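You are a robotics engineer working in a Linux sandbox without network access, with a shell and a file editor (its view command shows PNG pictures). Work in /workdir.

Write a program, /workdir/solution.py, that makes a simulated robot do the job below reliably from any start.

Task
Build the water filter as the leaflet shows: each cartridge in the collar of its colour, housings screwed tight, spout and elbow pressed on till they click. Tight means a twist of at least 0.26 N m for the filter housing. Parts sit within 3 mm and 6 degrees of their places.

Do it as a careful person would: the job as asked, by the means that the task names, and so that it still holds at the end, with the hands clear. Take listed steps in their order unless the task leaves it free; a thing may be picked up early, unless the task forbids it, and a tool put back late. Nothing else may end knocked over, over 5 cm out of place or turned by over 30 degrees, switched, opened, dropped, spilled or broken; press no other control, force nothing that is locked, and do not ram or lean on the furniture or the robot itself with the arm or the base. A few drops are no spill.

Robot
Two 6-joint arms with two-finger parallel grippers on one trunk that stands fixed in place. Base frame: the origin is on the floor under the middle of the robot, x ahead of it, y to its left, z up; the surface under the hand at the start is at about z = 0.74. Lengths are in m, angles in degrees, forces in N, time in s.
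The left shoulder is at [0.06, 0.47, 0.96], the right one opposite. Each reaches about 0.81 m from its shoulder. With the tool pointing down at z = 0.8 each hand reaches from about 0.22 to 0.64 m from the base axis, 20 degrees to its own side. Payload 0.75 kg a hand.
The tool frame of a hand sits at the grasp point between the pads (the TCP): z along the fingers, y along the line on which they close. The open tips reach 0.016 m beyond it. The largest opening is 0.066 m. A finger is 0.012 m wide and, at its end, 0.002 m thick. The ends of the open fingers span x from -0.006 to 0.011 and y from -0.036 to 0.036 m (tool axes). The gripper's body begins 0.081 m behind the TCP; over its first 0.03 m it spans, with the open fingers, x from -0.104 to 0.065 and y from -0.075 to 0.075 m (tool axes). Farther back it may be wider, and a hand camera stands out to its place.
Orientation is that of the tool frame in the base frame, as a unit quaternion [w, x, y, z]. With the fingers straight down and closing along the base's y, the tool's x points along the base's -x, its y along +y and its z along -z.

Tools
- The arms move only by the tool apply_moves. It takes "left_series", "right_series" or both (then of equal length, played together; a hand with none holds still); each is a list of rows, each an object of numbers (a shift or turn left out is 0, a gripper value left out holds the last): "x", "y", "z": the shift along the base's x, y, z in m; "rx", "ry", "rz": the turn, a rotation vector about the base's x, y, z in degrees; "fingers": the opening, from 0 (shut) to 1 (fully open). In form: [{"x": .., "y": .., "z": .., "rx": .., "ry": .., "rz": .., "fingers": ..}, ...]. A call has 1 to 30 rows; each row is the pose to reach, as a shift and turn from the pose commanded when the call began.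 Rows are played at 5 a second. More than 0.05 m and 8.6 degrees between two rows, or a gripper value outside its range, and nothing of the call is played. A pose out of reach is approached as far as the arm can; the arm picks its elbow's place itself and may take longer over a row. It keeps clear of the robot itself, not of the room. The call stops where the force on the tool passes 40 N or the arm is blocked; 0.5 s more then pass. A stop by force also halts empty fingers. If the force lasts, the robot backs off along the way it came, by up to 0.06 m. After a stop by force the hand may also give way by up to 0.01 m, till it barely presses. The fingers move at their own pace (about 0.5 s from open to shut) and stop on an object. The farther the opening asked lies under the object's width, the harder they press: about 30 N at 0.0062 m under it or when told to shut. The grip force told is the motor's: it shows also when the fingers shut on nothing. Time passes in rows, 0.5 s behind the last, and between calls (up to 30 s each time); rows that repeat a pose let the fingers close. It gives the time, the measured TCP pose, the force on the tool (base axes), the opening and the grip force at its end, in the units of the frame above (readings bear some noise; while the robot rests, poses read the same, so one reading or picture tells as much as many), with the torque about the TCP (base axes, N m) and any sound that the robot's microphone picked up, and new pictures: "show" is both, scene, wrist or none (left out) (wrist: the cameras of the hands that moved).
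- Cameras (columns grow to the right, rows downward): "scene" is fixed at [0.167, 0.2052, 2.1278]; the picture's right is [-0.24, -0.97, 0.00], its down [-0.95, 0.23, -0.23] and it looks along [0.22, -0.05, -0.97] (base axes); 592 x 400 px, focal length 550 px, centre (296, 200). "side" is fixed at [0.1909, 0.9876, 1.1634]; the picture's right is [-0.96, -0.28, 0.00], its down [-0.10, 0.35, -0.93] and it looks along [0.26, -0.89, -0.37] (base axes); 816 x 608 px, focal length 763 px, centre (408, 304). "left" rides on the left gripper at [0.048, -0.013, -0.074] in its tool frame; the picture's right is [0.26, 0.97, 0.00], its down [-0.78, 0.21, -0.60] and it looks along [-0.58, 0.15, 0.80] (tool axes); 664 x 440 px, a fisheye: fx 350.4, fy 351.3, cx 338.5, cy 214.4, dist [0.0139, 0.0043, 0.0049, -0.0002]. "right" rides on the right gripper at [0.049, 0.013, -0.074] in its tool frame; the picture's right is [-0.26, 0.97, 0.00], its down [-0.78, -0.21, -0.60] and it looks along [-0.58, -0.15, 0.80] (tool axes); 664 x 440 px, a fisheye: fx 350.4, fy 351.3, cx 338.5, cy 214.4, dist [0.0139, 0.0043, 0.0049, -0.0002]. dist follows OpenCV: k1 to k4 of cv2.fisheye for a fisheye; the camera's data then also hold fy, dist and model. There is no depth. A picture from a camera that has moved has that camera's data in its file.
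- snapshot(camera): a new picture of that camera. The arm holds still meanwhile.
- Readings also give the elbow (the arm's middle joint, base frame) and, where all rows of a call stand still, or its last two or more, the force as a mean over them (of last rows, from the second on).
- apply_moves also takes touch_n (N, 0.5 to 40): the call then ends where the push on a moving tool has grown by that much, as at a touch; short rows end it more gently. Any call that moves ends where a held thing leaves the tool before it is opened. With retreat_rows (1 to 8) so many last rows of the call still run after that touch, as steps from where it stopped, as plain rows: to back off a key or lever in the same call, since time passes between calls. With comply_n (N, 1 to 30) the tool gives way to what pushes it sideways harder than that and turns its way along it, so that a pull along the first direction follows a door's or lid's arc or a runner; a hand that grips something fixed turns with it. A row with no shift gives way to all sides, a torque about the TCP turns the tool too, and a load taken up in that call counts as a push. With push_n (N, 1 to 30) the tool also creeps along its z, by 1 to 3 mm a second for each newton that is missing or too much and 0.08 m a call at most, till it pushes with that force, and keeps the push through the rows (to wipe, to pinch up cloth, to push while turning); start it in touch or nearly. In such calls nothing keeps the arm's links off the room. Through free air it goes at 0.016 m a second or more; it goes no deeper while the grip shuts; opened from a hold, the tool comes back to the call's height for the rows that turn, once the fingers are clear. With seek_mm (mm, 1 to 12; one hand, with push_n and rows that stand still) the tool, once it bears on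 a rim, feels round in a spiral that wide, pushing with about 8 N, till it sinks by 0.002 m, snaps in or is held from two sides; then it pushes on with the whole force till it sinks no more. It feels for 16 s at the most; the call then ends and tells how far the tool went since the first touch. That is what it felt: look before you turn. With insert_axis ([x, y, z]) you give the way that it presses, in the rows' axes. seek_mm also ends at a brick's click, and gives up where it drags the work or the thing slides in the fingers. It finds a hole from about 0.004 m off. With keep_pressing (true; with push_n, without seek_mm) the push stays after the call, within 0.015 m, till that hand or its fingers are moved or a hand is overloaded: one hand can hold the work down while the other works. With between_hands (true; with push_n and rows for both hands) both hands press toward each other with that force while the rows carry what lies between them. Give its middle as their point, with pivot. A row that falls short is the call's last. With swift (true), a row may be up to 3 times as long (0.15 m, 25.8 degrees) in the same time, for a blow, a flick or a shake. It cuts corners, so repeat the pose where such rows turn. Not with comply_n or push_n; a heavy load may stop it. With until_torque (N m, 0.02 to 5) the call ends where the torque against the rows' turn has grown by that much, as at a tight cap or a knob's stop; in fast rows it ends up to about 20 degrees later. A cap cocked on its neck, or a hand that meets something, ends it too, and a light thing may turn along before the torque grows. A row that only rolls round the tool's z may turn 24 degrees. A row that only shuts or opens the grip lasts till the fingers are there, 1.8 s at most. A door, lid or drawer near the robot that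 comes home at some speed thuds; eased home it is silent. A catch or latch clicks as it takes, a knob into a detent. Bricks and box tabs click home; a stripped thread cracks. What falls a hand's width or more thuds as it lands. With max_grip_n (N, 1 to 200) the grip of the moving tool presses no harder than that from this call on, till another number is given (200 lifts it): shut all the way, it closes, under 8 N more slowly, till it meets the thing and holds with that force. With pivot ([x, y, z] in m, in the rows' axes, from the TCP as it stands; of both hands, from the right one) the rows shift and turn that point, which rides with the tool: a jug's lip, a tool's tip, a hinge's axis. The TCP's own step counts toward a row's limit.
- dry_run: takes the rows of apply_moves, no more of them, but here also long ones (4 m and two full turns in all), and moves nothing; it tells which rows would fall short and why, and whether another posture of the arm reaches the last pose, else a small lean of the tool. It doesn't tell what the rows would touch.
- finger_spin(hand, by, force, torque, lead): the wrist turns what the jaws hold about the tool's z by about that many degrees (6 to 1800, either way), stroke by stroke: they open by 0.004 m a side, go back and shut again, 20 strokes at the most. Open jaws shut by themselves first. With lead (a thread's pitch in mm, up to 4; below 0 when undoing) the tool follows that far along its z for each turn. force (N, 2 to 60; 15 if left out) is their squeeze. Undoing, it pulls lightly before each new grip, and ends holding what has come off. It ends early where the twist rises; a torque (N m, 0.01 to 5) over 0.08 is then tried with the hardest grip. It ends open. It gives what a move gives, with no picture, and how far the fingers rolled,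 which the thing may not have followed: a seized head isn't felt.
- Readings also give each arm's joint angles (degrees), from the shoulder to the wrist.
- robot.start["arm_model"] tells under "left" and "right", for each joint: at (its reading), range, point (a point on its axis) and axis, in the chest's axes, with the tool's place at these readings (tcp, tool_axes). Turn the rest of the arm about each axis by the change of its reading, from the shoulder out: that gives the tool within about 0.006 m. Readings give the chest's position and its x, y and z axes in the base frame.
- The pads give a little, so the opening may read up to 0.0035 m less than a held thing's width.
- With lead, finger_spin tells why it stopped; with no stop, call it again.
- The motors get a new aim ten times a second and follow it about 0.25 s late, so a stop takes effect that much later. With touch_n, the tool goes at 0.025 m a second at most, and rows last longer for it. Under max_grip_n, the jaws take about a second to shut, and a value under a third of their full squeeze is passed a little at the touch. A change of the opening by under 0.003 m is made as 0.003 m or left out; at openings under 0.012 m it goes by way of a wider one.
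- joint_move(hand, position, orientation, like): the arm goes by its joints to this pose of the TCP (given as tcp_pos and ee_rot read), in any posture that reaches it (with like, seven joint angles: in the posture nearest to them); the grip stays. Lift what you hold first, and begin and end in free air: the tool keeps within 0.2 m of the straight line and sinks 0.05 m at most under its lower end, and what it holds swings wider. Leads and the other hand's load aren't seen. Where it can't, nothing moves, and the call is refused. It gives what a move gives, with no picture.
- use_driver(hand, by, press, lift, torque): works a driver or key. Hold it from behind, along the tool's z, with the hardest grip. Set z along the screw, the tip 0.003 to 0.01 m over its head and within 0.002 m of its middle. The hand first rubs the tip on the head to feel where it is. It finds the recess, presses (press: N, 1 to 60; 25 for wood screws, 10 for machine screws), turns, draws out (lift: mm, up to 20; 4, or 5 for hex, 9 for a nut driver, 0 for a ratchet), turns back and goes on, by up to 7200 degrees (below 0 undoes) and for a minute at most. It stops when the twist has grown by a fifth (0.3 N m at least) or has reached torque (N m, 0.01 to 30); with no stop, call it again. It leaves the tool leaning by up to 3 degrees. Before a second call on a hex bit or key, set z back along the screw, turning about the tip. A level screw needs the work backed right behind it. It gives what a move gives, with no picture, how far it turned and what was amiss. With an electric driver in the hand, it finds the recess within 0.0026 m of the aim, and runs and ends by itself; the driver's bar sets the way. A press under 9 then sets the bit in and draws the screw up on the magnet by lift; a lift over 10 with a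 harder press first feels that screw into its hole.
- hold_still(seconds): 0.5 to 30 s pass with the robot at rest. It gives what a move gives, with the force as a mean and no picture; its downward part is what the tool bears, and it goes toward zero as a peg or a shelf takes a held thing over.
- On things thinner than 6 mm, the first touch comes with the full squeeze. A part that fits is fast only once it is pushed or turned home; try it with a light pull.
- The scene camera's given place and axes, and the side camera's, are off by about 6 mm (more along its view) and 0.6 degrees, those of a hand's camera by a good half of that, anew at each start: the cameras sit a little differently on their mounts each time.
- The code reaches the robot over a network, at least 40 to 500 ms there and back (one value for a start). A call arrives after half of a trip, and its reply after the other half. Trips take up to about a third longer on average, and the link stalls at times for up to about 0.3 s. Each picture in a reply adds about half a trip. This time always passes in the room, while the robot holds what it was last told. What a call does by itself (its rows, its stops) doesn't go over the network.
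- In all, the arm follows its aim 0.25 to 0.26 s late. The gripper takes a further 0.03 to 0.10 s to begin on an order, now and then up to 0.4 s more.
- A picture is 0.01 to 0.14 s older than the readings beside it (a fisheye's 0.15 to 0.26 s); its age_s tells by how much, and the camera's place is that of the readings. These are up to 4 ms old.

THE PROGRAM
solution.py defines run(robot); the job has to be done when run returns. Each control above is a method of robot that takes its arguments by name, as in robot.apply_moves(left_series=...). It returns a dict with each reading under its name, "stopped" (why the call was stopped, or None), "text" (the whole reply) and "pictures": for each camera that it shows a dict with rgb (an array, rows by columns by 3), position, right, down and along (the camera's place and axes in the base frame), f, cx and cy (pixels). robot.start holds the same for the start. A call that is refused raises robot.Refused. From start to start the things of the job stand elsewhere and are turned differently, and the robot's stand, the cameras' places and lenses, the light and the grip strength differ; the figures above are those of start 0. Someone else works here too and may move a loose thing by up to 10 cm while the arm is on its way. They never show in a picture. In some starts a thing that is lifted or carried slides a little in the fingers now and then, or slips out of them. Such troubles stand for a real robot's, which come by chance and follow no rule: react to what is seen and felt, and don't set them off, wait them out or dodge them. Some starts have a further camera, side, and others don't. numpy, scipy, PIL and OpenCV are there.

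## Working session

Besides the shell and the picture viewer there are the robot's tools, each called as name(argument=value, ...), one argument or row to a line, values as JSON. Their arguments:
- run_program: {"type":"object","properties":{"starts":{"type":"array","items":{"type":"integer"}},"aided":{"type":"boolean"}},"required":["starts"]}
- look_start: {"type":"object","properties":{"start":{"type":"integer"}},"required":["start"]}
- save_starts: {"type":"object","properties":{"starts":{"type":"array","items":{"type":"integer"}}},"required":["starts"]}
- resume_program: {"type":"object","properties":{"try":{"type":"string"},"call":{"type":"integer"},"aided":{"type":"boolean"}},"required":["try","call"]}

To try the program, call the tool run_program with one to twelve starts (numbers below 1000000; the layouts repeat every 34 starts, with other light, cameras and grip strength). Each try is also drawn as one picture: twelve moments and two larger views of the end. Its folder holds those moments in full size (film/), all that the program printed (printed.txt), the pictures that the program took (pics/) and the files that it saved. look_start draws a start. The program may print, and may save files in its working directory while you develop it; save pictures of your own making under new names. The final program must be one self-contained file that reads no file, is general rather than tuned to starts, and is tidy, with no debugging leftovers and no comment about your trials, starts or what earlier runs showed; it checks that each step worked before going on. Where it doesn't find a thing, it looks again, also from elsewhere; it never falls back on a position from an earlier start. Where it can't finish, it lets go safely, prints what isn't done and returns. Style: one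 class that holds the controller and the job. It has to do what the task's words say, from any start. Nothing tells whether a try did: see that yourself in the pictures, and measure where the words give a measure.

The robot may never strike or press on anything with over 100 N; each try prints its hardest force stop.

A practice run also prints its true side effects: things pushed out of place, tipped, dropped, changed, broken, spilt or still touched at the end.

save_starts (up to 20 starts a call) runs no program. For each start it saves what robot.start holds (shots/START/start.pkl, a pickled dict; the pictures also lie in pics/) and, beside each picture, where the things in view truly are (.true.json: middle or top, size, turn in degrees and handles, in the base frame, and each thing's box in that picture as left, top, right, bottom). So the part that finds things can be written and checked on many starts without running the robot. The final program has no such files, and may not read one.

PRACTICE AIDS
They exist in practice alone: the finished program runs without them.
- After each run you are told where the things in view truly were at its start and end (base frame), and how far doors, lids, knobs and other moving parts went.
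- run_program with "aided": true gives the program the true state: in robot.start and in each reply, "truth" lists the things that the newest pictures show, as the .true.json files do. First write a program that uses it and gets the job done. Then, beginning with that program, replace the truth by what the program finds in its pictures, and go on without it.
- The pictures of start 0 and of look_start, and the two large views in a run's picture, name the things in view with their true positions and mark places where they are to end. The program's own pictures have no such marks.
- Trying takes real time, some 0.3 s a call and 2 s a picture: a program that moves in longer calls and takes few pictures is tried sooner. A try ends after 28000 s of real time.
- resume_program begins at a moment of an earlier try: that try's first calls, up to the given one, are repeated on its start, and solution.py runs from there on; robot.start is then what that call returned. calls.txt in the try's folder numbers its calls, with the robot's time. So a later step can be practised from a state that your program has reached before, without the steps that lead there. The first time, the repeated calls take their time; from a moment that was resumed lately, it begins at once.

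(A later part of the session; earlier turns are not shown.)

View /workdir/dev/a.png

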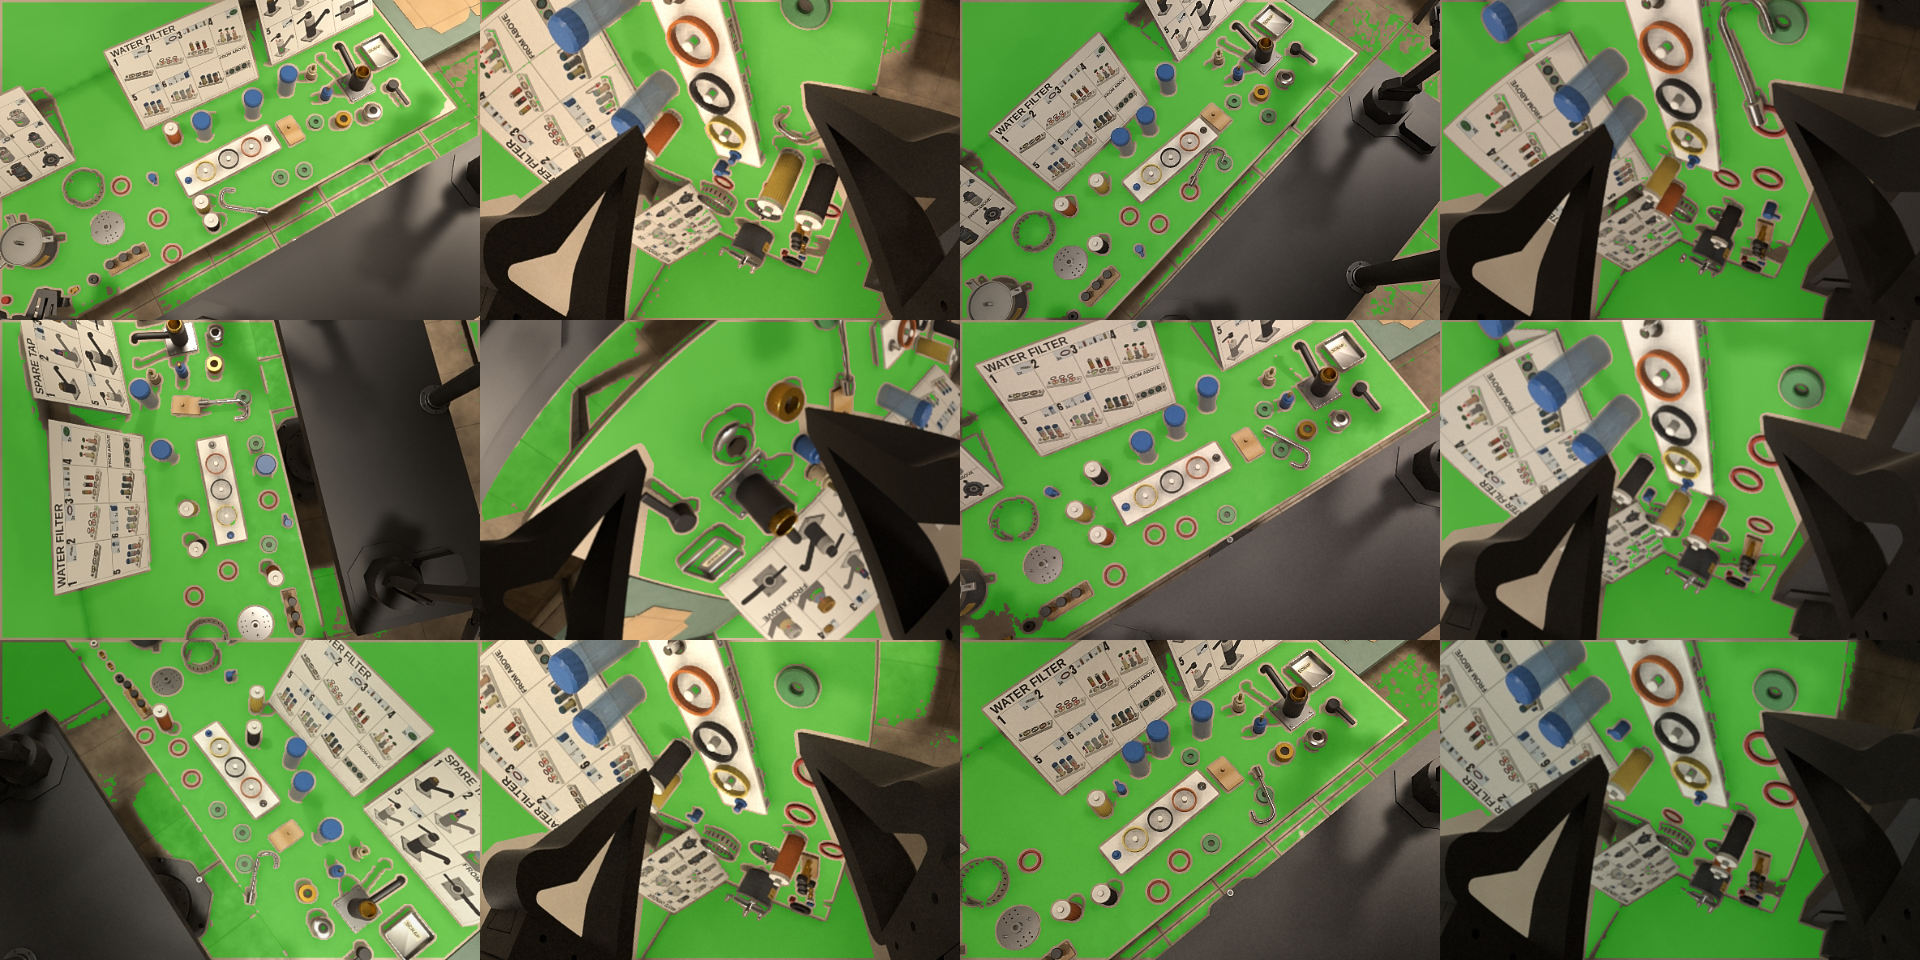

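```bash
cd /workdir && wc -l src/* dev/* 2>/dev/null | tail -50 && cat src/a_geom.py src/b_shapes.py
```

```text
      2 dev/b.sh
     45 dev/base0.py
     26 dev/col.py
     31 dev/e1.py
     39 dev/e2.py
     36 dev/fits.pkl
     53 dev/fits2.pkl
     23 dev/kin0.py
     22 dev/lay.py
     31 dev/lib.py
   6184 dev/m0.png
  14599 dev/m1.png
     16 dev/mont.py
     33 dev/proxy.py
     14 dev/reach.py
     18 dev/rect.py
      2 dev/s.sh
      0 dev/spout2.pkl
     11 dev/t1.py
     14 dev/t10.py
     16 dev/t11.py
     10 dev/t12.py
     12 dev/t13.py
     17 dev/t14.py
      9 dev/t15.py
     17 dev/t16.py
     13 dev/t17.py
     22 dev/t18.py
     10 dev/t19.py
      8 dev/t2.py
     14 dev/t20.py
     21 dev/t21.py
     13 dev/t22.py
     24 dev/t23.py
     19 dev/t24.py
      7 dev/t25.py
     12 dev/t3.py
     27 dev/t4.py
     25 dev/t5.py
     21 dev/t6.py
     42 dev/t7.py
     11 dev/t8.py
     32 dev/t9.py
     17 dev/tune.py
     91 dev/v0.py
      8 dev/x1.py
     16 dev/x2.py
     14 dev/x3.py
     30 dev/xb.py
  33044 total
import itertools
from types import SimpleNamespace

import cv2
import numpy as np
from scipy.optimize import least_squares
from scipy.spatial.transform import Rotation

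DEG = np.pi / 180
MM = 0.001
UNITS = np.array([MM] * 3 + [DEG] * 3)
X, Y, Z = np.eye(3)

TABLE = 0.74
BENCH = np.array([0.49, 0.1, TABLE])        # middle of the part of the table that the hands reach
BENCH_REACH = np.array([0.3, 0.52])


# ---------------------------------------------------------------- geometry

def rot(vector):
    """Rotation matrix of a rotation vector in radians."""
    return cv2.Rodrigues(np.asarray(vector, float))[0]


def rotvec(matrix):
    return Rotation.from_matrix(matrix).as_rotvec()


def frame(position=(0, 0, 0), axes=np.eye(3)):
    pose = np.eye(4)
    pose[:3, :3], pose[:3, 3] = axes, position
    return pose


def inv(pose):
    return frame(-pose[:3, :3].T @ pose[:3, 3], pose[:3, :3].T)


def apply(pose, points):
    return np.asarray(points) @ pose[:3, :3].T + pose[:3, 3]


def moved(pose, shift=(0, 0, 0), turn=(0, 0, 0), about=None):
    """The pose turned about a point (its own origin if none is given), then shifted."""
    about = pose[:3, 3] if about is None else about
    axes = rot(turn)
    return frame(about + axes @ (pose[:3, 3] - about) + shift, axes @ pose[:3, :3])


def gap(start, end):
    """Shift and rotation vector that lead from one pose to another."""
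    return np.r_[end[:3, 3] - start[:3, 3], rotvec(end[:3, :3] @ start[:3, :3].T)]


def norm(vector):
    return np.linalg.norm(vector, axis=-1)


def unit(vector):
    return vector / (norm(vector)[..., None] + 1e-12)


def wrap(angle):
    return (angle + np.pi) % (2 * np.pi) - np.pi


def heading(vector):
    return np.arctan2(vector[1], vector[0])


def level(angle):
    """Horizontal unit vector with this heading."""
    return np.stack([np.cos(angle), np.sin(angle), 0 * angle], -1)


def swing(start, end):
    """Smallest rotation vector that turns one direction into another."""
    axis = np.cross(start, end)
    return unit(axis) * np.arctan2(norm(axis), start @ end)


def turns(count):
    """Poses turned evenly round the vertical."""
    return np.array([frame(axes=rot(2 * np.pi * k / count * Z)) for k in range(count)])


def ramp(value, zero, one):
    return np.clip((value - zero) / (one - zero), 0, 1)


def tube(colour, start, end, radius, bore=0.0):
    """A solid or hollow cylinder of one colour, given in millimetres. A shape is a list of these."""
    start, end = np.array(start) * MM, np.array(end) * MM
    pose = frame(start, rot(swing(Z, unit(end - start + 1e-9 * X))))
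    return SimpleNamespace(colour=colour, radius=radius * MM, bore=bore * MM, length=norm(end - start),
                           pose=pose, into=inv(pose), ends=np.array([start, end]))


def upright(colour, bottom, top, radius, bore=0.0, x=0.0):
    return tube(colour, (x, 0, bottom), (x, 0, top), radius, bore)


def ray_hits(piece, eye, rays):
    """Distance along each ray to a tube, infinite where it is missed."""
    eye, rays = apply(piece.into, eye), rays @ piece.pose[:3, :3] + 1e-12
    ends = np.sort([-eye[2] / rays[:, 2], (piece.length - eye[2]) / rays[:, 2]], 0)
    flat = rays[:, 0] ** 2 + rays[:, 1] ** 2
    middle = -(rays[:, :2] @ eye[:2]) / flat
    miss = eye[:2] @ eye[:2] - middle ** 2 * flat
    outer, inner = (np.sqrt(np.maximum(r ** 2 - miss, 0) / flat) for r in (piece.radius, piece.bore))
    near = np.maximum(ends[0], middle - outer)
    near = np.where(abs(near - middle) < inner, middle + inner, near)
    return np.where((near < np.minimum(ends[1], middle + outer)) & (near > 0), near, np.inf)


def rims(piece, eye, spacing):
    """Points and tangents of every line that may bound a tube as seen from the eye."""
    eye = apply(piece.into, eye)
    step = spacing * norm(eye - Z * piece.length / 2)
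    points, tangents = [], []
    for radius, z in itertools.product({piece.radius, piece.bore} - {0}, (0, piece.length)):
        angles = np.linspace(0, 2 * np.pi, int(np.clip(6.3 * radius / step, 8, 120)), endpoint=False)
        points.append(radius * level(angles) + z * Z)
        tangents.append(level(angles + np.pi / 2))
    if norm(eye[:2]) > piece.radius:
        count = int(np.clip(piece.length / step, 1, 60))
        heights = (np.arange(count)[:, None] + 0.5) / count * piece.length
        for side in (-1, 1):
            angle = heading(eye) + side * np.arccos(piece.radius / norm(eye[:2]))
            points.append(piece.radius * level(angle) + heights * Z)
            tangents.append(np.tile(Z, (count, 1)))
    return apply(piece.pose, np.vstack(points)), np.vstack(tangents) @ piece.pose[:3, :3].T


def distance(shape, pose, points):
    """Distance from points to a shape, negative inside it."""
    points, least = apply(inv(pose), points), np.inf
    for piece in shape:
        local = apply(piece.into, points)
        out = norm(local[..., :2])
        aside = np.maximum(out - piece.radius, piece.bore - out if piece.bore else -1)
        beyond = abs(local[..., 2] - piece.length / 2) - piece.length / 2
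        least = np.minimum(least, np.hypot(aside.clip(0), beyond.clip(0)) + np.maximum(aside, beyond).clip(max=0))
    return least


def skin(shape):
    """Points all over a shape."""
    circle = level(np.arange(12) * 30 * DEG)
    return np.vstack([apply(piece.pose, piece.radius * circle + z * Z) for piece in shape
                      for z in np.linspace(0, piece.length, int(piece.length / 0.02) + 2)])


def grid(centre, reach, step):
    """Level grid of points round a centre; the reach is one length, or one each for x and y."""
    xs, ys = (np.arange(-round(r / step), round(r / step) + 1) * step for r in np.broadcast_to(reach, 2))
    return centre + xs[:, None, None] * X + ys[:, None] * Y


# ---------------------------------------------------------------- the parts

COLLARS = {"yellow": -0.082, "black": 0.0, "orange": 0.082}     # along the base, inlet to outlet
STUB = 0.143                                                    # inlet and outlet, from the base's middle
DECK = 0.026                                                    # top of the base's slab

BASE = [upright("blue", 26, 29.5, 12, x=-143), upright("blue", 29.5, 44.5, 6, x=-143)] + [
    piece for colour, x in COLLARS.items() for piece in (
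        upright(colour, 26, 36, 33.05, 28.4, x / MM), upright(colour, 36, 37.4, 33.05, 31.4, x / MM),
        upright("plain", 26, 44, 7, x=x / MM))]
SLAB = [tube("white", (-165, side * y, 26 - radius), (165, side * y, 26 - radius), radius)
        for side in (1, -1) for y, radius in ((11, 13), (33, 13), (43, 3))]
SEAL = [upright("red", 1, 5, 28.05, 21.7)]
RING = [upright("green", 1.6, 10.4, 22.6, 7.4), upright("green", 0, 12, 21.1, 8.7)]
HOUSING = [upright("glass", 0, 94.5, 27.8), upright("blue", 94.5, 112, 28.1), upright("blue", 112, 117, 25.3)]
ELBOW = [upright("blue", 0, 29.8, 11.4), tube("blue", (0, 0, 21), (0, 26.3, 21), 4.5)]
CARTRIDGES = {colour: [upright("plain", 0, 8, 20.5), upright(colour, 8, 92, 20.2), upright("grey", 92, 99.5, 20.5),
                       upright("white", 99.5, 99.51, 20.5), upright("white", 99.51, 111, 6.5)] for colour in COLLARS}
NECK = [(0, 0, 30), (0, 0, 132), (0, -7, 145), (0, -22, 151.5), (0, -40, 150), (0, -50.5, 143), (0, -56, 130),
        (0, -56, 110)]
SPOUT = [upright("chrome", 0, 30, 10.8)] + [tube("chrome", a, b, 4) for a, b in zip(NECK, NECK[1:])]

# Straight edges of one finger in the tool frame, for a shut gripper, and its two convex pieces.
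FINGER_EDGES = MM * np.array([[(9.1, 2.9, 15.3), (16.4, 17.7, -20.2)], [(0.6, -0.1, 16), (7.4, 0, 16)],
                              [(-20.4, 5.35, -38.7), (-1.5, 0.1, 14.2)]])
FINGER_PIECES = MM * np.array([
    [(9, 0, 16), (9, 2.5, 16), (-1, 0, 16), (-1, 2.5, 16), (21, 5, -42), (21, 27, -42), (-23, 6, -45), (-23, 28, -45)],
    [(28, 5, -42), (28, 29, -42), (30, 6, -62), (30, 36, -62), (-23, 6, -45), (-23, 29, -45), (-25, 6, -70), (-25, 40, -70)]])
```

```bash
cd /workdir && cat src/c_vision.py
```

```text
# ---------------------------------------------------------------- seeing

HUES = {"red": (32, 0.76), "orange": (56, 0.9), "yellow": (80, 0.75), "green": (164, 0.45)}   # hue, strength
PALE = ("white", "grey", "glass", "chrome", "plain", "nothing")


def camera_pose(picture):
    axes = np.column_stack([picture["right"], picture["down"], picture["along"]])
    return frame(picture["position"], Rotation.from_matrix(axes).as_matrix())


def make_view(picture, pose, table_colour=None):
    """A picture with its camera's pose; colours are reckoned against that of the table."""
    raw = picture["rgb"].astype(np.float32)
    smooth = cv2.GaussianBlur(raw, (0, 0), 0.7)
    view = SimpleNamespace(picture=picture, pose=pose, maps={}, table_colour=table_colour,
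                           light=cv2.GaussianBlur((raw / 255) ** 2.2 * 255, (0, 0), 0.7),
                           open=np.pad(np.ones(np.subtract(raw.shape[:2], 6), np.float32), 3))
    if table_colour is None:
        pixels = sample(smooth, project(view, grid(BENCH, BENCH_REACH * 0.8, 0.01))).reshape(-1, 3)
        bright = pixels.mean(1)
        view.table_colour = np.median(pixels[bright >= 0.6 * np.percentile(bright, 90)], 0)
    view.log = np.log((smooth + 10) / (view.table_colour + 10))
    red, green, blue = np.moveaxis(view.log + np.float32([0.07, 0, -0.09]), 2, 0)
    view.chroma = np.dstack([red - green, (red + green) / 2 - blue])
    return view


def likeness(view, colour):
    """Map from 0 to 1 of how much each pixel looks like a material."""
    if colour not in view.maps:
        strength, bright = norm(view.chroma), np.exp(view.log.max(2))
        hue = np.arctan2(view.chroma[..., 1], view.chroma[..., 0])
        if colour in HUES:
            wanted, full = HUES[colour]
            width = (20 if colour == "green" else 9) * DEG
            found = ramp(abs(wrap(hue - wanted * DEG)), 2 * width, width) * ramp(strength / full, 0.27, 0.78)
        elif colour == "blue":
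            found = ramp(abs(wrap(hue - 236 * DEG)), 40 * DEG, 20 * DEG) * ramp(strength, 0.22, 0.62)
        elif colour == "glass":
            found = ramp(view.chroma @ level(236 * DEG)[:2], -0.1, 0.12)
        elif colour == "black":
            found = ramp(bright, 0.75, 0.4) * ramp(strength, 0.45, 0.3)
        elif colour == "white":
            found = ramp(bright, 0.6, 1.0) * ramp(strength, 0.4, 0.2) * (
                ramp(strength, 0.14, 0.05) + ramp(view.log.mean(2), 0, 0.3)) / 2
        elif colour == "table":
            plain = (norm(cv2.blur(view.chroma, (3, 3)) - [0.07, 0.125]) < 0.085) & (roughness(view) < 0.07)
            found = cv2.erode(np.uint8(plain & (bright > 0.45)), np.ones((3, 3)))
        else:
            found = ramp(roughness(view), 0.01, 0.09) * ramp(strength, 0.4, 0.25)
        view.maps[colour] = found.astype(np.float32)
    return view.maps[colour]


def roughness(view):
    """Relative change of brightness from pixel to pixel."""
    return cv2.GaussianBlur(np.hypot(*np.gradient(view.log.mean(2))), (0, 0), 0.8)


def project(view, points):
    lens = view.picture
    x, y, z = np.moveaxis((points - view.pose[:3, 3]) @ view.pose[:3, :3], -1, 0)
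    if lens.get("model") == "fisheye":
        aside = np.hypot(x, y) + 1e-12
        angle = np.arctan2(aside, z)
        scale = angle * np.polyval([*lens["dist"][::-1], 1], angle ** 2) / aside
    else:
        scale = 1 / np.maximum(z, 1e-3)
    return np.stack([lens["cx"] + lens["f"] * scale * x, lens["cy"] + lens.get("fy", lens["f"]) * scale * y], -1)


def sample(image, pixels):
    places = pixels.reshape(-1, pixels.shape[-2], 2).astype(np.float32)
    return cv2.remap(image, places, None, cv2.INTER_LINEAR).reshape(pixels.shape[:-1] + image.shape[2:])


def cover(view, corners):
    """Leave out of account whatever lies behind a convex thing."""
    share = np.linspace(0, 1, 5)[:, None, None, None]
    pixels = project(view, (share * corners + (1 - share) * corners[:, None]).reshape(-1, 3))
    hull = cv2.convexHull(pixels.round().astype(np.int32))
    cv2.fillConvexPoly(view.open, hull, 0)
    cv2.polylines(view.open, [hull], True, 0, 7)


def outline(shape, pose, eye, others=(), spacing=0.012):
    """Visible colour borders of a shape: points and outward normals in its own frame, and colours."""
    eye = apply(inv(pose), eye)
    lines = [rims(piece, eye, spacing) for piece in shape]
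    points, tangents = np.vstack([line[0] for line in lines]), np.vstack([line[1] for line in lines])
    colours = np.repeat([piece.colour for piece in shape], [len(line[0]) for line in lines])
    rays, reach = unit(points - eye), norm(points - eye)
    normals = unit(np.cross(rays, tangents))
    beside = (rays + np.array([1e-4, -1e-4, 0.0004, -0.0004])[:, None, None] * normals / reach[:, None]).reshape(-1, 3)
    hits = np.array([ray_hits(piece, eye, beside) for piece in shape] + [np.full(len(beside), 9.0)])
    seen = np.array([piece.colour for piece in shape] + ["nothing"])[hits.argmin(0)].reshape(4, -1)
    own = seen[:2] == colours
    other = np.where(own[0], seen[1], seen[0])
    colours = np.where(np.isin(colours, PALE) & ~np.isin(other, PALE), other, colours)
    keep = (own[0] != own[1]) & (seen[:2] == seen[2:]).all(0) & (colours != "plain")
    keep &= hits.min(0).reshape(4, -1)[:2].min(0) > reach - 0.004
    for other, other_pose in others:
        into = inv(other_pose) @ pose
        for piece in other:
            near = ray_hits(piece, apply(into, eye), beside[2 * len(rays):] @ into[:3, :3].T)
            keep &= near.reshape(2, -1).min(0) > reach
    normals[seen[0] == colours] *= -1
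    return points[keep], normals[keep], colours[keep]


def search(view, shape, rests, centre, reach, count=1, margin=0.0025, step=0.002):
    """Slide a shape over the table in each of its resting poses; gives the best few (score, pose)."""
    ends = np.array([apply(rest, piece.ends) for rest in rests for piece in shape]).reshape(-1, 3)
    border = int((norm(ends[:, :2]).max() + max(piece.radius for piece in shape) + margin) / step) + 2
    patch = (0.1 if ends[:, 2].max() > 0.06 else 0.5) * (view.pose[2, 3] - centre[2])
    patches = np.ceil(np.broadcast_to(reach, 2) / patch).astype(int)
    found = []
    for index in np.ndindex(*patches):
        middle = centre + np.append(((2 * np.array(index) + 1) / patches - 1) * reach, 0)
        spots = grid(middle, reach / patches + border * step, step)
        scores, which = contrast(view, shape, rests, spots, border, margin)
        for _ in range(count):
            i, j = np.unravel_index(scores.argmax(), scores.shape)
            found.append((float(scores[i, j]), moved(rests[which[i, j]], spots[i + border, j + border])))
            cv2.circle(scores, (int(j), int(i)), int(0.03 / step), -1, -1)
    best = []
    for score, pose in sorted(found, key=lambda entry: -entry[0]):
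        if all(norm(pose[:3, 3] - other[:3, 3]) > 0.028 for _, other in best):
            best.append((score, pose))
    return best[:count]


def contrast(view, shape, rests, spots, border, margin):
    """How well a shape's colours stand out inside its borders at each spot of a grid, and in which rest."""
    middle, step, eye = spots.mean((0, 1)), spots[1, 0, 0] - spots[0, 0, 0], view.pose[:3, 3]
    rows, columns = np.subtract(spots.shape[:2], 2 * border)
    layers = {}

    def probe(colour, point):
        key = colour, round(point[2] / 0.003)
        if key not in layers:
            pixels = project(view, spots + key[1] * 0.003 * Z)
            layers[key] = np.array([sample(image, pixels) for image in (likeness(view, colour), view.open)])
        i, j = border + np.round(point[:2] / step).astype(int)
        return layers[key][:, i:i + rows, j:j + columns]

    best, which = np.full((rows, columns), -1, np.float32), np.zeros((rows, columns), int)
    for number, rest in enumerate(rests):
        points, normals, colours = outline(shape, moved(rest, middle), eye, spacing=0.004 / norm(eye - middle))
        total, seen = np.zeros((2, rows, columns), np.float32)
        telling = np.flatnonzero(colours != "grey")
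        for k in telling[np.linspace(0, len(telling) - 1, 70).astype(int)] if len(telling) else ():
            inner, outer = (probe(colours[k], apply(rest, points[k] + off * normals[k])) for off in (-0.003, margin))
            clear = inner[1] * outer[1]
            total += clear * (inner[0] - 0.7 * outer[0])
            seen += clear
        score = total / np.maximum(seen, 45)
        which[score > best] = number
        best = np.maximum(best, score)
    return best, which


def find_edges(view, points, normals, colours, span):
    """Look across each border for its edge: its pixel, its normal, whether in sight and whether found."""
    pixels = project(view, points)
    along = unit(project(view, points + 1e-4 * np.cross(normals, unit(points - view.pose[:3, 3]))) - pixels)
    across = along[:, ::-1] * [-1, 1]
    across *= np.sign(((project(view, points + 1e-4 * normals) - pixels) * across).sum(1))[:, None]
    steps = np.arange(-span - 3, span + 3.1, 0.5)
    lines = pixels[:, None] + steps[:, None] * across[:, None]
    light = sum(sample(view.light, lines + k * along[:, None]) for k in (-1.2, 0, 1.2)) / 3
    slope = norm(light[:, 2:] - light[:, :-2])
    like = np.zeros(lines.shape[:2])
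    for colour in set(colours) - set(PALE):
        like[colours == colour] = sample(likeness(view, colour), lines[colours == colour])
    drop = (like[:, :-12] + like[:, 2:-10] - like[:, 10:-2] - like[:, 12:]) / 2
    drop[np.isin(colours, PALE)] = 0.3 * (span <= 5)
    drop *= sample(view.open, lines[:, 6:-6]) > 0.99
    best = (drop.clip(0, 0.6) * np.sqrt(slope[:, 5:-5]) * (1 - 0.3 * (steps[6:-6] / span) ** 2)).argmax(1)
    each = np.arange(len(best))
    peak = best + 3 + np.array([slope[each, best + k] for k in range(3, 8)]).argmax(0)
    before, top, after = (slope[each, peak + k] for k in (-2, 0, 2))
    offset = steps[peak + 1] + np.clip((before - after) / (before - 2 * top + after - 1e-6) / 2, -1, 1)
    in_sight = sample(view.open, pixels) > 0.99
    return pixels + offset[:, None] * across, across, in_sight, in_sight & (drop[each, best] > 0.2) & (top > 1.5)


def settle(misfit, start, spread, scale):
    """Robust least squares for misfits in pixels, with a prior of this spread about zero."""
    state = np.array(start, float)
    for _ in range(4):
        now = misfit(state)
        slopes = np.array([(misfit(state + step) - now) * 1e5 for step in np.eye(len(state)) * 1e-5]).T
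        weights = 1 / (1 + (now / scale) ** 2) * 300 / max(len(now), 60)
        state -= np.linalg.solve(slopes.T * weights @ slopes + np.diag(1 / spread ** 2),
                                 slopes.T * weights @ now + state / spread ** 2)
    return state


def fit(views, shape, pose, spread, others=(), about=None, spans=(10, 5, 2.5)):
    """Fit a shape's borders to the edges in some views; gives the pose and the share of border that agrees.

    The spread tells how far the pose may be off, in the frame "about": three lengths in millimetres and
    three angles in degrees.
    """
    about = frame(pose[:3, 3]) if about is None else about
    spread = np.multiply(spread, UNITS) + 1e-7
    state, marks, in_sight = np.zeros(6), [], 0

    def placed(change):
        return about @ frame(change[:3], rot(change[3:])) @ inv(about) @ pose

    def misfit(change):
        return np.concatenate([((project(view, apply(placed(change), points)) - pixels) * across).sum(1)
                               for view, points, pixels, across in marks])

    for span in spans:
        marks, in_sight, now = [], 0, placed(state)
        for view in views:
            points, normals, colours = outline(shape, now, view.pose[:3, 3], others)
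            if len(points):
                pixels, across, seen, good = find_edges(view, apply(now, points), normals @ now[:3, :3].T, colours, span)
                marks.append((view, points[good], pixels[good], across[good]))
                in_sight += seen.sum()
        if sum(len(mark[1]) for mark in marks) < 8:
            return pose, 0.0
        state = settle(misfit, state, spread, span / 4)
    return placed(state), (abs(misfit(state)) < 1.5).sum() / max(in_sight, 25)


def find_fingers(picture, mount, opening, table_colour):
    """Where the tool's origin lies in the frame of its own camera, told from the edges of the fingers."""
    view = make_view(picture, mount, table_colour)
    edges = np.vstack([(FINGER_EDGES + Y * opening / 2) * [1, side, 1] for side in (1, -1)])
    points = np.vstack([np.linspace(start, end, 20) for start, end in edges])
    tangents = np.repeat((edges[:, 1] - edges[:, 0]) * np.sign(edges[:, :1, 1]), 20, 0)
    normals = unit(np.cross(tangents, points - mount[:3, 3]))
    shifts = MM * np.array(list(itertools.product(range(-12, 13), repeat=3)))[:, None]
    dark = cv2.GaussianBlur(likeness(view, "black"), (0, 0), 3)
    inner, outer = (sample(dark, project(view, points + off * normals + shifts)).sum(1) for off in (-MM, MM))
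    shift = shifts[(inner - outer).argmax(), 0]
    for span in (8, 4, 2.5):
        pixels, across, _, good = find_edges(view, points + shift, normals, np.repeat("black", len(points)), span)
        if good.sum() > 30:
            shift = settle(lambda change: ((project(view, points + change) - pixels) * across).sum(1)[good],
                           shift, np.full(3, 4 * MM), span / 4)
    return apply(inv(mount), shift)
```

```bash
cd /workdir && cat src/d_arm.py src/e_ctrl.py
```

```text
# ---------------------------------------------------------------- the arms

SIDES = {"left": 1, "right": -1}
UPPER_ARM, FOREARM, HAND = 0.3059, 0.3, 0.1997
STRETCH = 0.597                                         # the farthest that a wrist is taken from its shoulder
ROW_KEYS = ("x", "y", "z", "rx", "ry", "rz")
WIDEST = 0.066
FLANGE = rot(90 * DEG * Y)
# Joints: azimuth, lean of the upper arm, elbow, twist of the forearm, wrist pitch, roll.
JOINT_RANGE = DEG * np.array([[-100, -60, -84, -150, 14, -165], [100, 78, 65, 150, 118, 165]])
STIFFNESS = np.array([225, 225, 225, 80, 80, 80])       # N m for each radian
# What an arm may be off by: six joint zeros, the place of its shoulder, and the pose of its camera.
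ERROR_SPREAD = np.r_[DEG * np.array([1.2, 0.1, 0.1, 2.8, 1.5, 2]), MM * np.array([4.5, 4.5, 1]),
                     UNITS * [3.8, 2, 3.8, 0.35, 0.35, 0.35]]


def shoulder(arm):
    return np.array([0.06, 0.47 * SIDES[arm.hand], 0.96]) + arm.errors[6:9]


def forward(arm, joints):
    """Pose of the tool for these joint angles."""
    azimuth, lean, bend, twist, pitch, roll = joints
    upper = rot(azimuth * Z) @ rot(lean * Y)
    fore = upper @ rot(bend * Y)
    axes = fore @ rot(twist * X) @ rot(pitch * Y) @ rot(roll * X) @ FLANGE
    return frame(shoulder(arm) + UPPER_ARM * upper[:, 2] + FOREARM * fore[:, 0] + HAND * axes[:, 2], axes)


def wrist_of(arm, poses):
    return poses[..., :3, 3] - HAND * poses[..., :3, 2] - shoulder(arm)


def backward(arm, poses):
    """Joint angles, elbow up, for one pose of the tool or for many."""
    wrist = wrist_of(arm, poses)
    span = norm(wrist)
    at_elbow = np.arccos(np.clip((UPPER_ARM ** 2 + FOREARM ** 2 - span ** 2) / (2 * UPPER_ARM * FOREARM), -1, 1))
    at_shoulder = np.arctan2(FOREARM * np.sin(at_elbow), UPPER_ARM - FOREARM * np.cos(at_elbow))
    azimuth, lean, bend = heading(wrist.T), np.arccos(wrist[..., 2] / span) - at_shoulder, np.pi / 2 - at_elbow
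    fore = Rotation.from_euler("ZY", np.stack([azimuth, lean + bend], -1))
    hand = (fore.inv() * Rotation.from_matrix(poses[..., :3, :3] @ FLANGE.T)).as_matrix()
    return np.stack([azimuth, lean, bend, np.arctan2(hand[..., 1, 0], -hand[..., 2, 0]),
                     np.arccos(hand[..., 0, 0].clip(-1, 1)), np.arctan2(hand[..., 0, 1], hand[..., 0, 2])], -1)


def reaches(arm, poses):
    joints = backward(arm, poses)
    return (norm(wrist_of(arm, poses)) <= STRETCH) & ((joints > JOINT_RANGE[0]) & (joints < JOINT_RANGE[1])).all(-1)


def follow(arm, joints, poses):
    """Joint angles that carry on from these through some poses, as far as the joints' ranges allow."""
    path = [joints]
    for pose in poses:
        path.append(np.clip(path[-1] + wrap(backward(arm, pose) - path[-1]), *JOINT_RANGE))
    return path[1:]


def levers(joints):
    """How far the upper arm, the forearm and the hand stick out level, each as a share of its length."""
    _, lean, bend, twist, pitch, _ = joints
    fore = lean + bend
    return np.sin(lean), np.cos(fore), np.cos(fore) * np.cos(pitch) - np.sin(fore) * np.sin(pitch) * np.cos(twist)


def droop(joints):
    """How far the joints give way under the arm's weight."""
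    upper, fore, hand = levers(joints)
    return DEG * np.array([0, upper + 0.36 * fore + 0.14 * hand, 0.74 * fore, 0, 0.23 * hand, 0])


def friction(joints):
    """How far turning joints trail their command."""
    return DEG * np.array([0.21, 0.4 + 0.5 * levers(joints)[0], 0.48, 0.15, 0.12, 0.33])


def give(arm, joints):
    """How far the joints give way for each newton that bears upward on the tool."""
    lever = [(forward(arm, joints + step) - forward(arm, joints))[2, 3] * 1e5 for step in np.eye(6) * 1e-5]
    return lever / STIFFNESS


def camera_mount(arm):
    return moved(arm.mount, arm.errors[9:12], arm.errors[12:])


def pointing(yaw, tilt):
    """Axes of a tool that closes level and leans by the tilt from straight down toward the yaw."""
    return rot(yaw * Z) @ rot((np.pi - tilt) * Y)


def raised(arm, pose, height):
    """The pose lifted to a height, and drawn in toward the shoulder where the arm would be too short."""
    pose = moved(pose, max(height - pose[2, 3], 0) * Z)
    wrist = wrist_of(arm, pose)
    excess = norm(wrist[:2]) - np.sqrt(STRETCH ** 2 - wrist[2] ** 2)
    return moved(pose, -max(excess, 0) * level(heading(wrist)))


def line(start, end, step=0.03, turn=6 * DEG):
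    """Poses along the straight way to the end."""
    way = gap(start, end)
    count = int(max(norm(way[:3]) / step, norm(way[3:]) / turn)) + 1
    return [moved(start, way[:3] * k / count, way[3:] * k / count) for k in range(1, count + 1)]


def hand_points(opening):
    """Points on the skin of a hand, in the tool frame."""
    share = np.linspace(0, 1, 7)[:, None, None] ** 1.5
    wedge = FINGER_PIECES[0, :4] * (1 - share) + FINGER_PIECES[0, 4:] * share
    finger = np.vstack([*wedge, *(wedge[:, :2] + wedge[:, 2:]) / 2, FINGER_PIECES[1]]) + Y * opening / 2
    body = [*itertools.product((-30, 0, 30), range(-75, 76, 25), (-78, -110)),
            *itertools.product((48, 67), (-28, 0, 28), (-70, -100)),
            *itertools.product((-112, -90, -60), (-25, 0, 25), (-80, -115)),
            *itertools.product((-45, 0, 45), (-40, 0, 40), (-150, -200))]
    return np.vstack([finger, finger * [1, -1, 1], MM * np.array(body)])


def forearm_points(arm, poses):
    """Points along the underside of the forearm for many poses of the tool."""
    azimuth, lean = backward(arm, poses).T[:2]
    elbow = UPPER_ARM * (np.sin(lean)[:, None] * level(azimuth) + np.cos(lean)[:, None] * Z)
    wrist, aside = wrist_of(arm, poses), level(azimuth + np.pi / 2)
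    return shoulder(arm) - 0.05 * Z + np.stack([wrist + share * (elbow - wrist) + off * aside
                                                for share in (0, 0.12, 0.24, 0.36) for off in (-0.025, 0.025)], 1)


# ---------------------------------------------------------------- controller and job

class FilterBuilder:
    """Drives the two arms and builds the water filter with them."""

    def __init__(self, robot):
        self.robot = robot
        self.arms = [SimpleNamespace(hand=hand, errors=np.zeros(15), table_colour=None,
                                     sights=[], tips=[], load=None, grip=None) for hand in SIDES]
        self.note(robot.start)
        for arm in self.arms:
            arm.mount = inv(arm.pose) @ camera_pose(robot.start["pictures"][arm.hand])
            arm.command = forward(arm, arm.read - droop(arm.read))
        self.base, self.parts = None, []

    # ------------------------------------------------------------ moving

    def note(self, reply):
        for arm in self.arms:
            axes = Rotation.from_quat(np.roll(reply[arm.hand + "_ee_rot"], -1)).as_matrix()
            self.note_pose(arm, frame(reply[arm.hand + "_tcp_pos"], axes))
            arm.opening = reply[arm.hand + "_grip_width"]
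        self.reply = reply
        return reply

    def note_pose(self, arm, pose):
        arm.read = backward(arm, pose)
        arm.pose = tool_pose(arm, arm.read, arm.errors)

    def send(self, arm, rows, **options):
        return self.note(self.robot.apply_moves(**{arm.hand + "_series": rows}, **options))

    def play(self, arm, poses, opening=None, push=None, **options):
        """Take the true tool through these poses, allowing for the errors, droop and friction of the joints.

        A push is given, in newtons downward, wherever the tool may be held back. Tells whether all was played.
        """
        joints, commands = arm.read, [arm.command]
        aim = backward(arm, arm.command)
        lead = np.clip(aim + droop(joints) - joints, -friction(joints), friction(joints))
        for true in follow(arm, joints, poses):
            wanted = true - joint_errors(arm.errors, true - joint_errors(arm.errors, true))
            turning = abs(wanted - joints) > 0.08 * DEG
            lead = np.where(turning, friction(wanted) * np.sign(wanted - joints), lead)
            joints = np.where(turning, wanted, joints)
            last, aim = aim, wanted + lead - droop(wanted) - (push or 0) * give(arm, wanted)
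            for step in np.linspace(last, aim, int(abs(aim - last).max() / (10 * DEG)) + 2)[1:]:
                commands += line(commands[-1], forward(arm, step), 0.049, 8.5 * DEG)
        commands.append(commands[-1])
        fingers = {} if opening is None else {"fingers": min(opening / WIDEST, 1.0)}
        for first in range(0, len(commands) - 1, 30):
            origin, *batch = commands[first:first + 31]
            ways = [gap(origin, pose) / [1, 1, 1, DEG, DEG, DEG] for pose in batch]
            reply = self.send(arm, [dict(zip(ROW_KEYS, way.tolist()), **fingers) for way in ways], **options)
            if reply["stopped"] or "out of reach" in reply["text"]:
                arm.command = forward(arm, arm.read - droop(arm.read) / 2)
                return False
        arm.command = commands[-1]
        if push is None:
            miss = 0.7 * gap(forward(arm, wanted), forward(arm, arm.read))
            arm.command = moved(arm.command, miss[:3], miss[3:])
        return True

    def go(self, arm, goal, onward, within=MM):
        """Come to rest at a pose with every joint turning the way that leads on to the next one."""
        joints = backward(arm, goal)
        before = forward(arm, joints - 0.6 * DEG * np.where(backward(arm, onward) - joints < -1e-3, -1, 1))
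        for _ in range(3):
            self.play(arm, line(arm.pose, before, 0.02) + [before, goal])
            if norm(gap(arm.pose, goal)[:3] * [1, 1, 0.5]) < within:
                break

    def travel(self, arm, goal, opening=None):
        """Go up, across above everything on the table, and down to the goal."""
        points = hand_points(WIDEST)
        if arm.load:
            points = np.vstack([points, apply(arm.grip, skin(arm.load.shape))])
        tops = [apply(part.pose, skin(part.shape))[:, 2].max() for part in self.parts if part is not arm.load]
        floor = max(tops + [TABLE + 0.12]) + 0.025

        def clear(pose):
            return raised(arm, pose, floor - (points @ pose[2, :3]).min())

        def climb(pose):
            steps = [raised(arm, pose, z) for z in np.arange(pose[2, 3], clear(pose)[2, 3], 0.035)]
            return follow(arm, backward(arm, pose), steps + [clear(pose)])

        rise, fall = climb(arm.pose), climb(goal)
        count = int(max(abs(fall[-1] - rise[-1]) / DEG / [3.5, 4, 6, 7, 7, 7])) + 2
        across = [clear(forward(arm, joints)) for joints in np.linspace(rise[-1], fall[-1], count)[1:-1]]
        rise, fall = ([forward(arm, joints) for joints in path] for path in (rise[1:], fall[::-1]))
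        return self.play(arm, rise + across + fall, opening)

    def park(self, arm):
        yaw = SIDES[arm.hand] * 50 * DEG
        spot = frame(shoulder(arm) + 0.3 * level(yaw) + 0.12 * Z, pointing(yaw, 0))
        if norm(gap(arm.pose, spot)[:3]) > 0.04:
            self.travel(arm, spot)

    def set_fingers(self, arm, opening, squeeze=200):
        return self.send(arm, [{"fingers": min(opening / WIDEST, 1.0)}], max_grip_n=squeeze)

    # ------------------------------------------------------------ looking

    def look(self, arm):
        """A view from a hand's camera, with the fingers left out."""
        picture = self.robot.snapshot(camera=arm.hand)["pictures"][arm.hand]
        self.note_pose(arm, camera_pose(picture) @ inv(arm.mount))
        view = make_view(picture, arm.pose @ camera_mount(arm, arm.errors), arm.table_colour)
        arm.table_colour = view.table_colour
        for side, piece in itertools.product((1, -1), FINGER_PIECES):
            cover(view, apply(arm.pose, (piece + Y * arm.opening / 2) * [1, side, 1]))
        return view

    def viewpoint(self, arm, target, away, roll=0.0, aside=0.0, tilts=range(10, 70, 5)):
        """A pose from which the hand's camera sees the target clear of the fingers."""
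        yaw = heading(target - shoulder(arm)) + aside
        for extra, tilt in itertools.product((0, 0.05, 0.1, 0.2), tilts):
            axes = pointing(yaw, tilt * DEG) @ rot(roll * Z)
            eye = target - (away + extra) * axes @ unit(arm.mount[:3, 2] + 0.7 * Z)
            pose = frame(eye - axes @ arm.mount[:3, 3], axes)
            if reaches(arm, pose) and apply(pose, hand_points(WIDEST))[:, 2].min() > TABLE + 0.15:
                return pose
        return None

    def calibrate(self):
        """Learn each arm's errors from how the base looks to its camera in several postures."""
        for arm in self.arms:
            for roll, aside, least in ((-75, 25, 25), (-70, -30, 35), (0, 0, 5), (70, 30, 30), (75, -20, 15)):
                pose = self.viewpoint(arm, self.base[:3, 3], 0.27, roll * DEG, aside * DEG, range(least, 70, 5))
                if pose is None:
                    continue
                self.travel(arm, pose)
                view = self.look(arm)
                rests = [frame(axes=rot(yaw * DEG * Z) @ self.base[:3, :3]) for yaw in (-6, -3, 0, 3, 6)]
                (_, pose), = search(view, BASE, rests, self.base[:3, 3], 0.06)
                pose, support = fit([view], BASE, pose, [10, 10, 10, 4, 4, 4], spans=(12, 8, 4, 2.5))
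                if support > 0.6:
                    arm.sights.append((arm.read, inv(pose) @ view.pose))
                    if len(arm.tips) < 3:
                        arm.tips.append(find_fingers(view.picture, arm.mount, arm.opening, arm.table_colour))
                    self.solve_errors()
            self.park(arm)

    def solve_errors(self):
        def misfit(state):
            base, terms = moved(self.base, [*state[30:32] * 0.01, 0], state[32] * DEG * Z), [state]
            for arm, errors in zip(self.arms, state[:30].reshape(2, 15) * ERROR_SPREAD):
                mount = camera_mount(arm, errors)
                terms += [gap(tool_pose(arm, read, errors) @ mount, base @ eye) / UNITS / np.repeat([0.6, 0.15], 3)
                          for read, eye in arm.sights]
                if arm.tips:
                    terms += [apply(mount, np.median(arm.tips, 0)) / (0.4 * MM)] * 4
            return np.concatenate(terms)

        start = np.concatenate([arm.errors / ERROR_SPREAD for arm in self.arms] + [np.zeros(3)])
        state = least_squares(misfit, start, loss="soft_l1", ftol=1e-5).x
        self.base = moved(self.base, [*state[30:32] * 0.01, 0], state[32] * DEG * Z)
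        for arm, errors in zip(self.arms, state[:30].reshape(2, 15) * ERROR_SPREAD):
            arm.errors, arm.pose = errors, tool_pose(arm, arm.read, errors)
```

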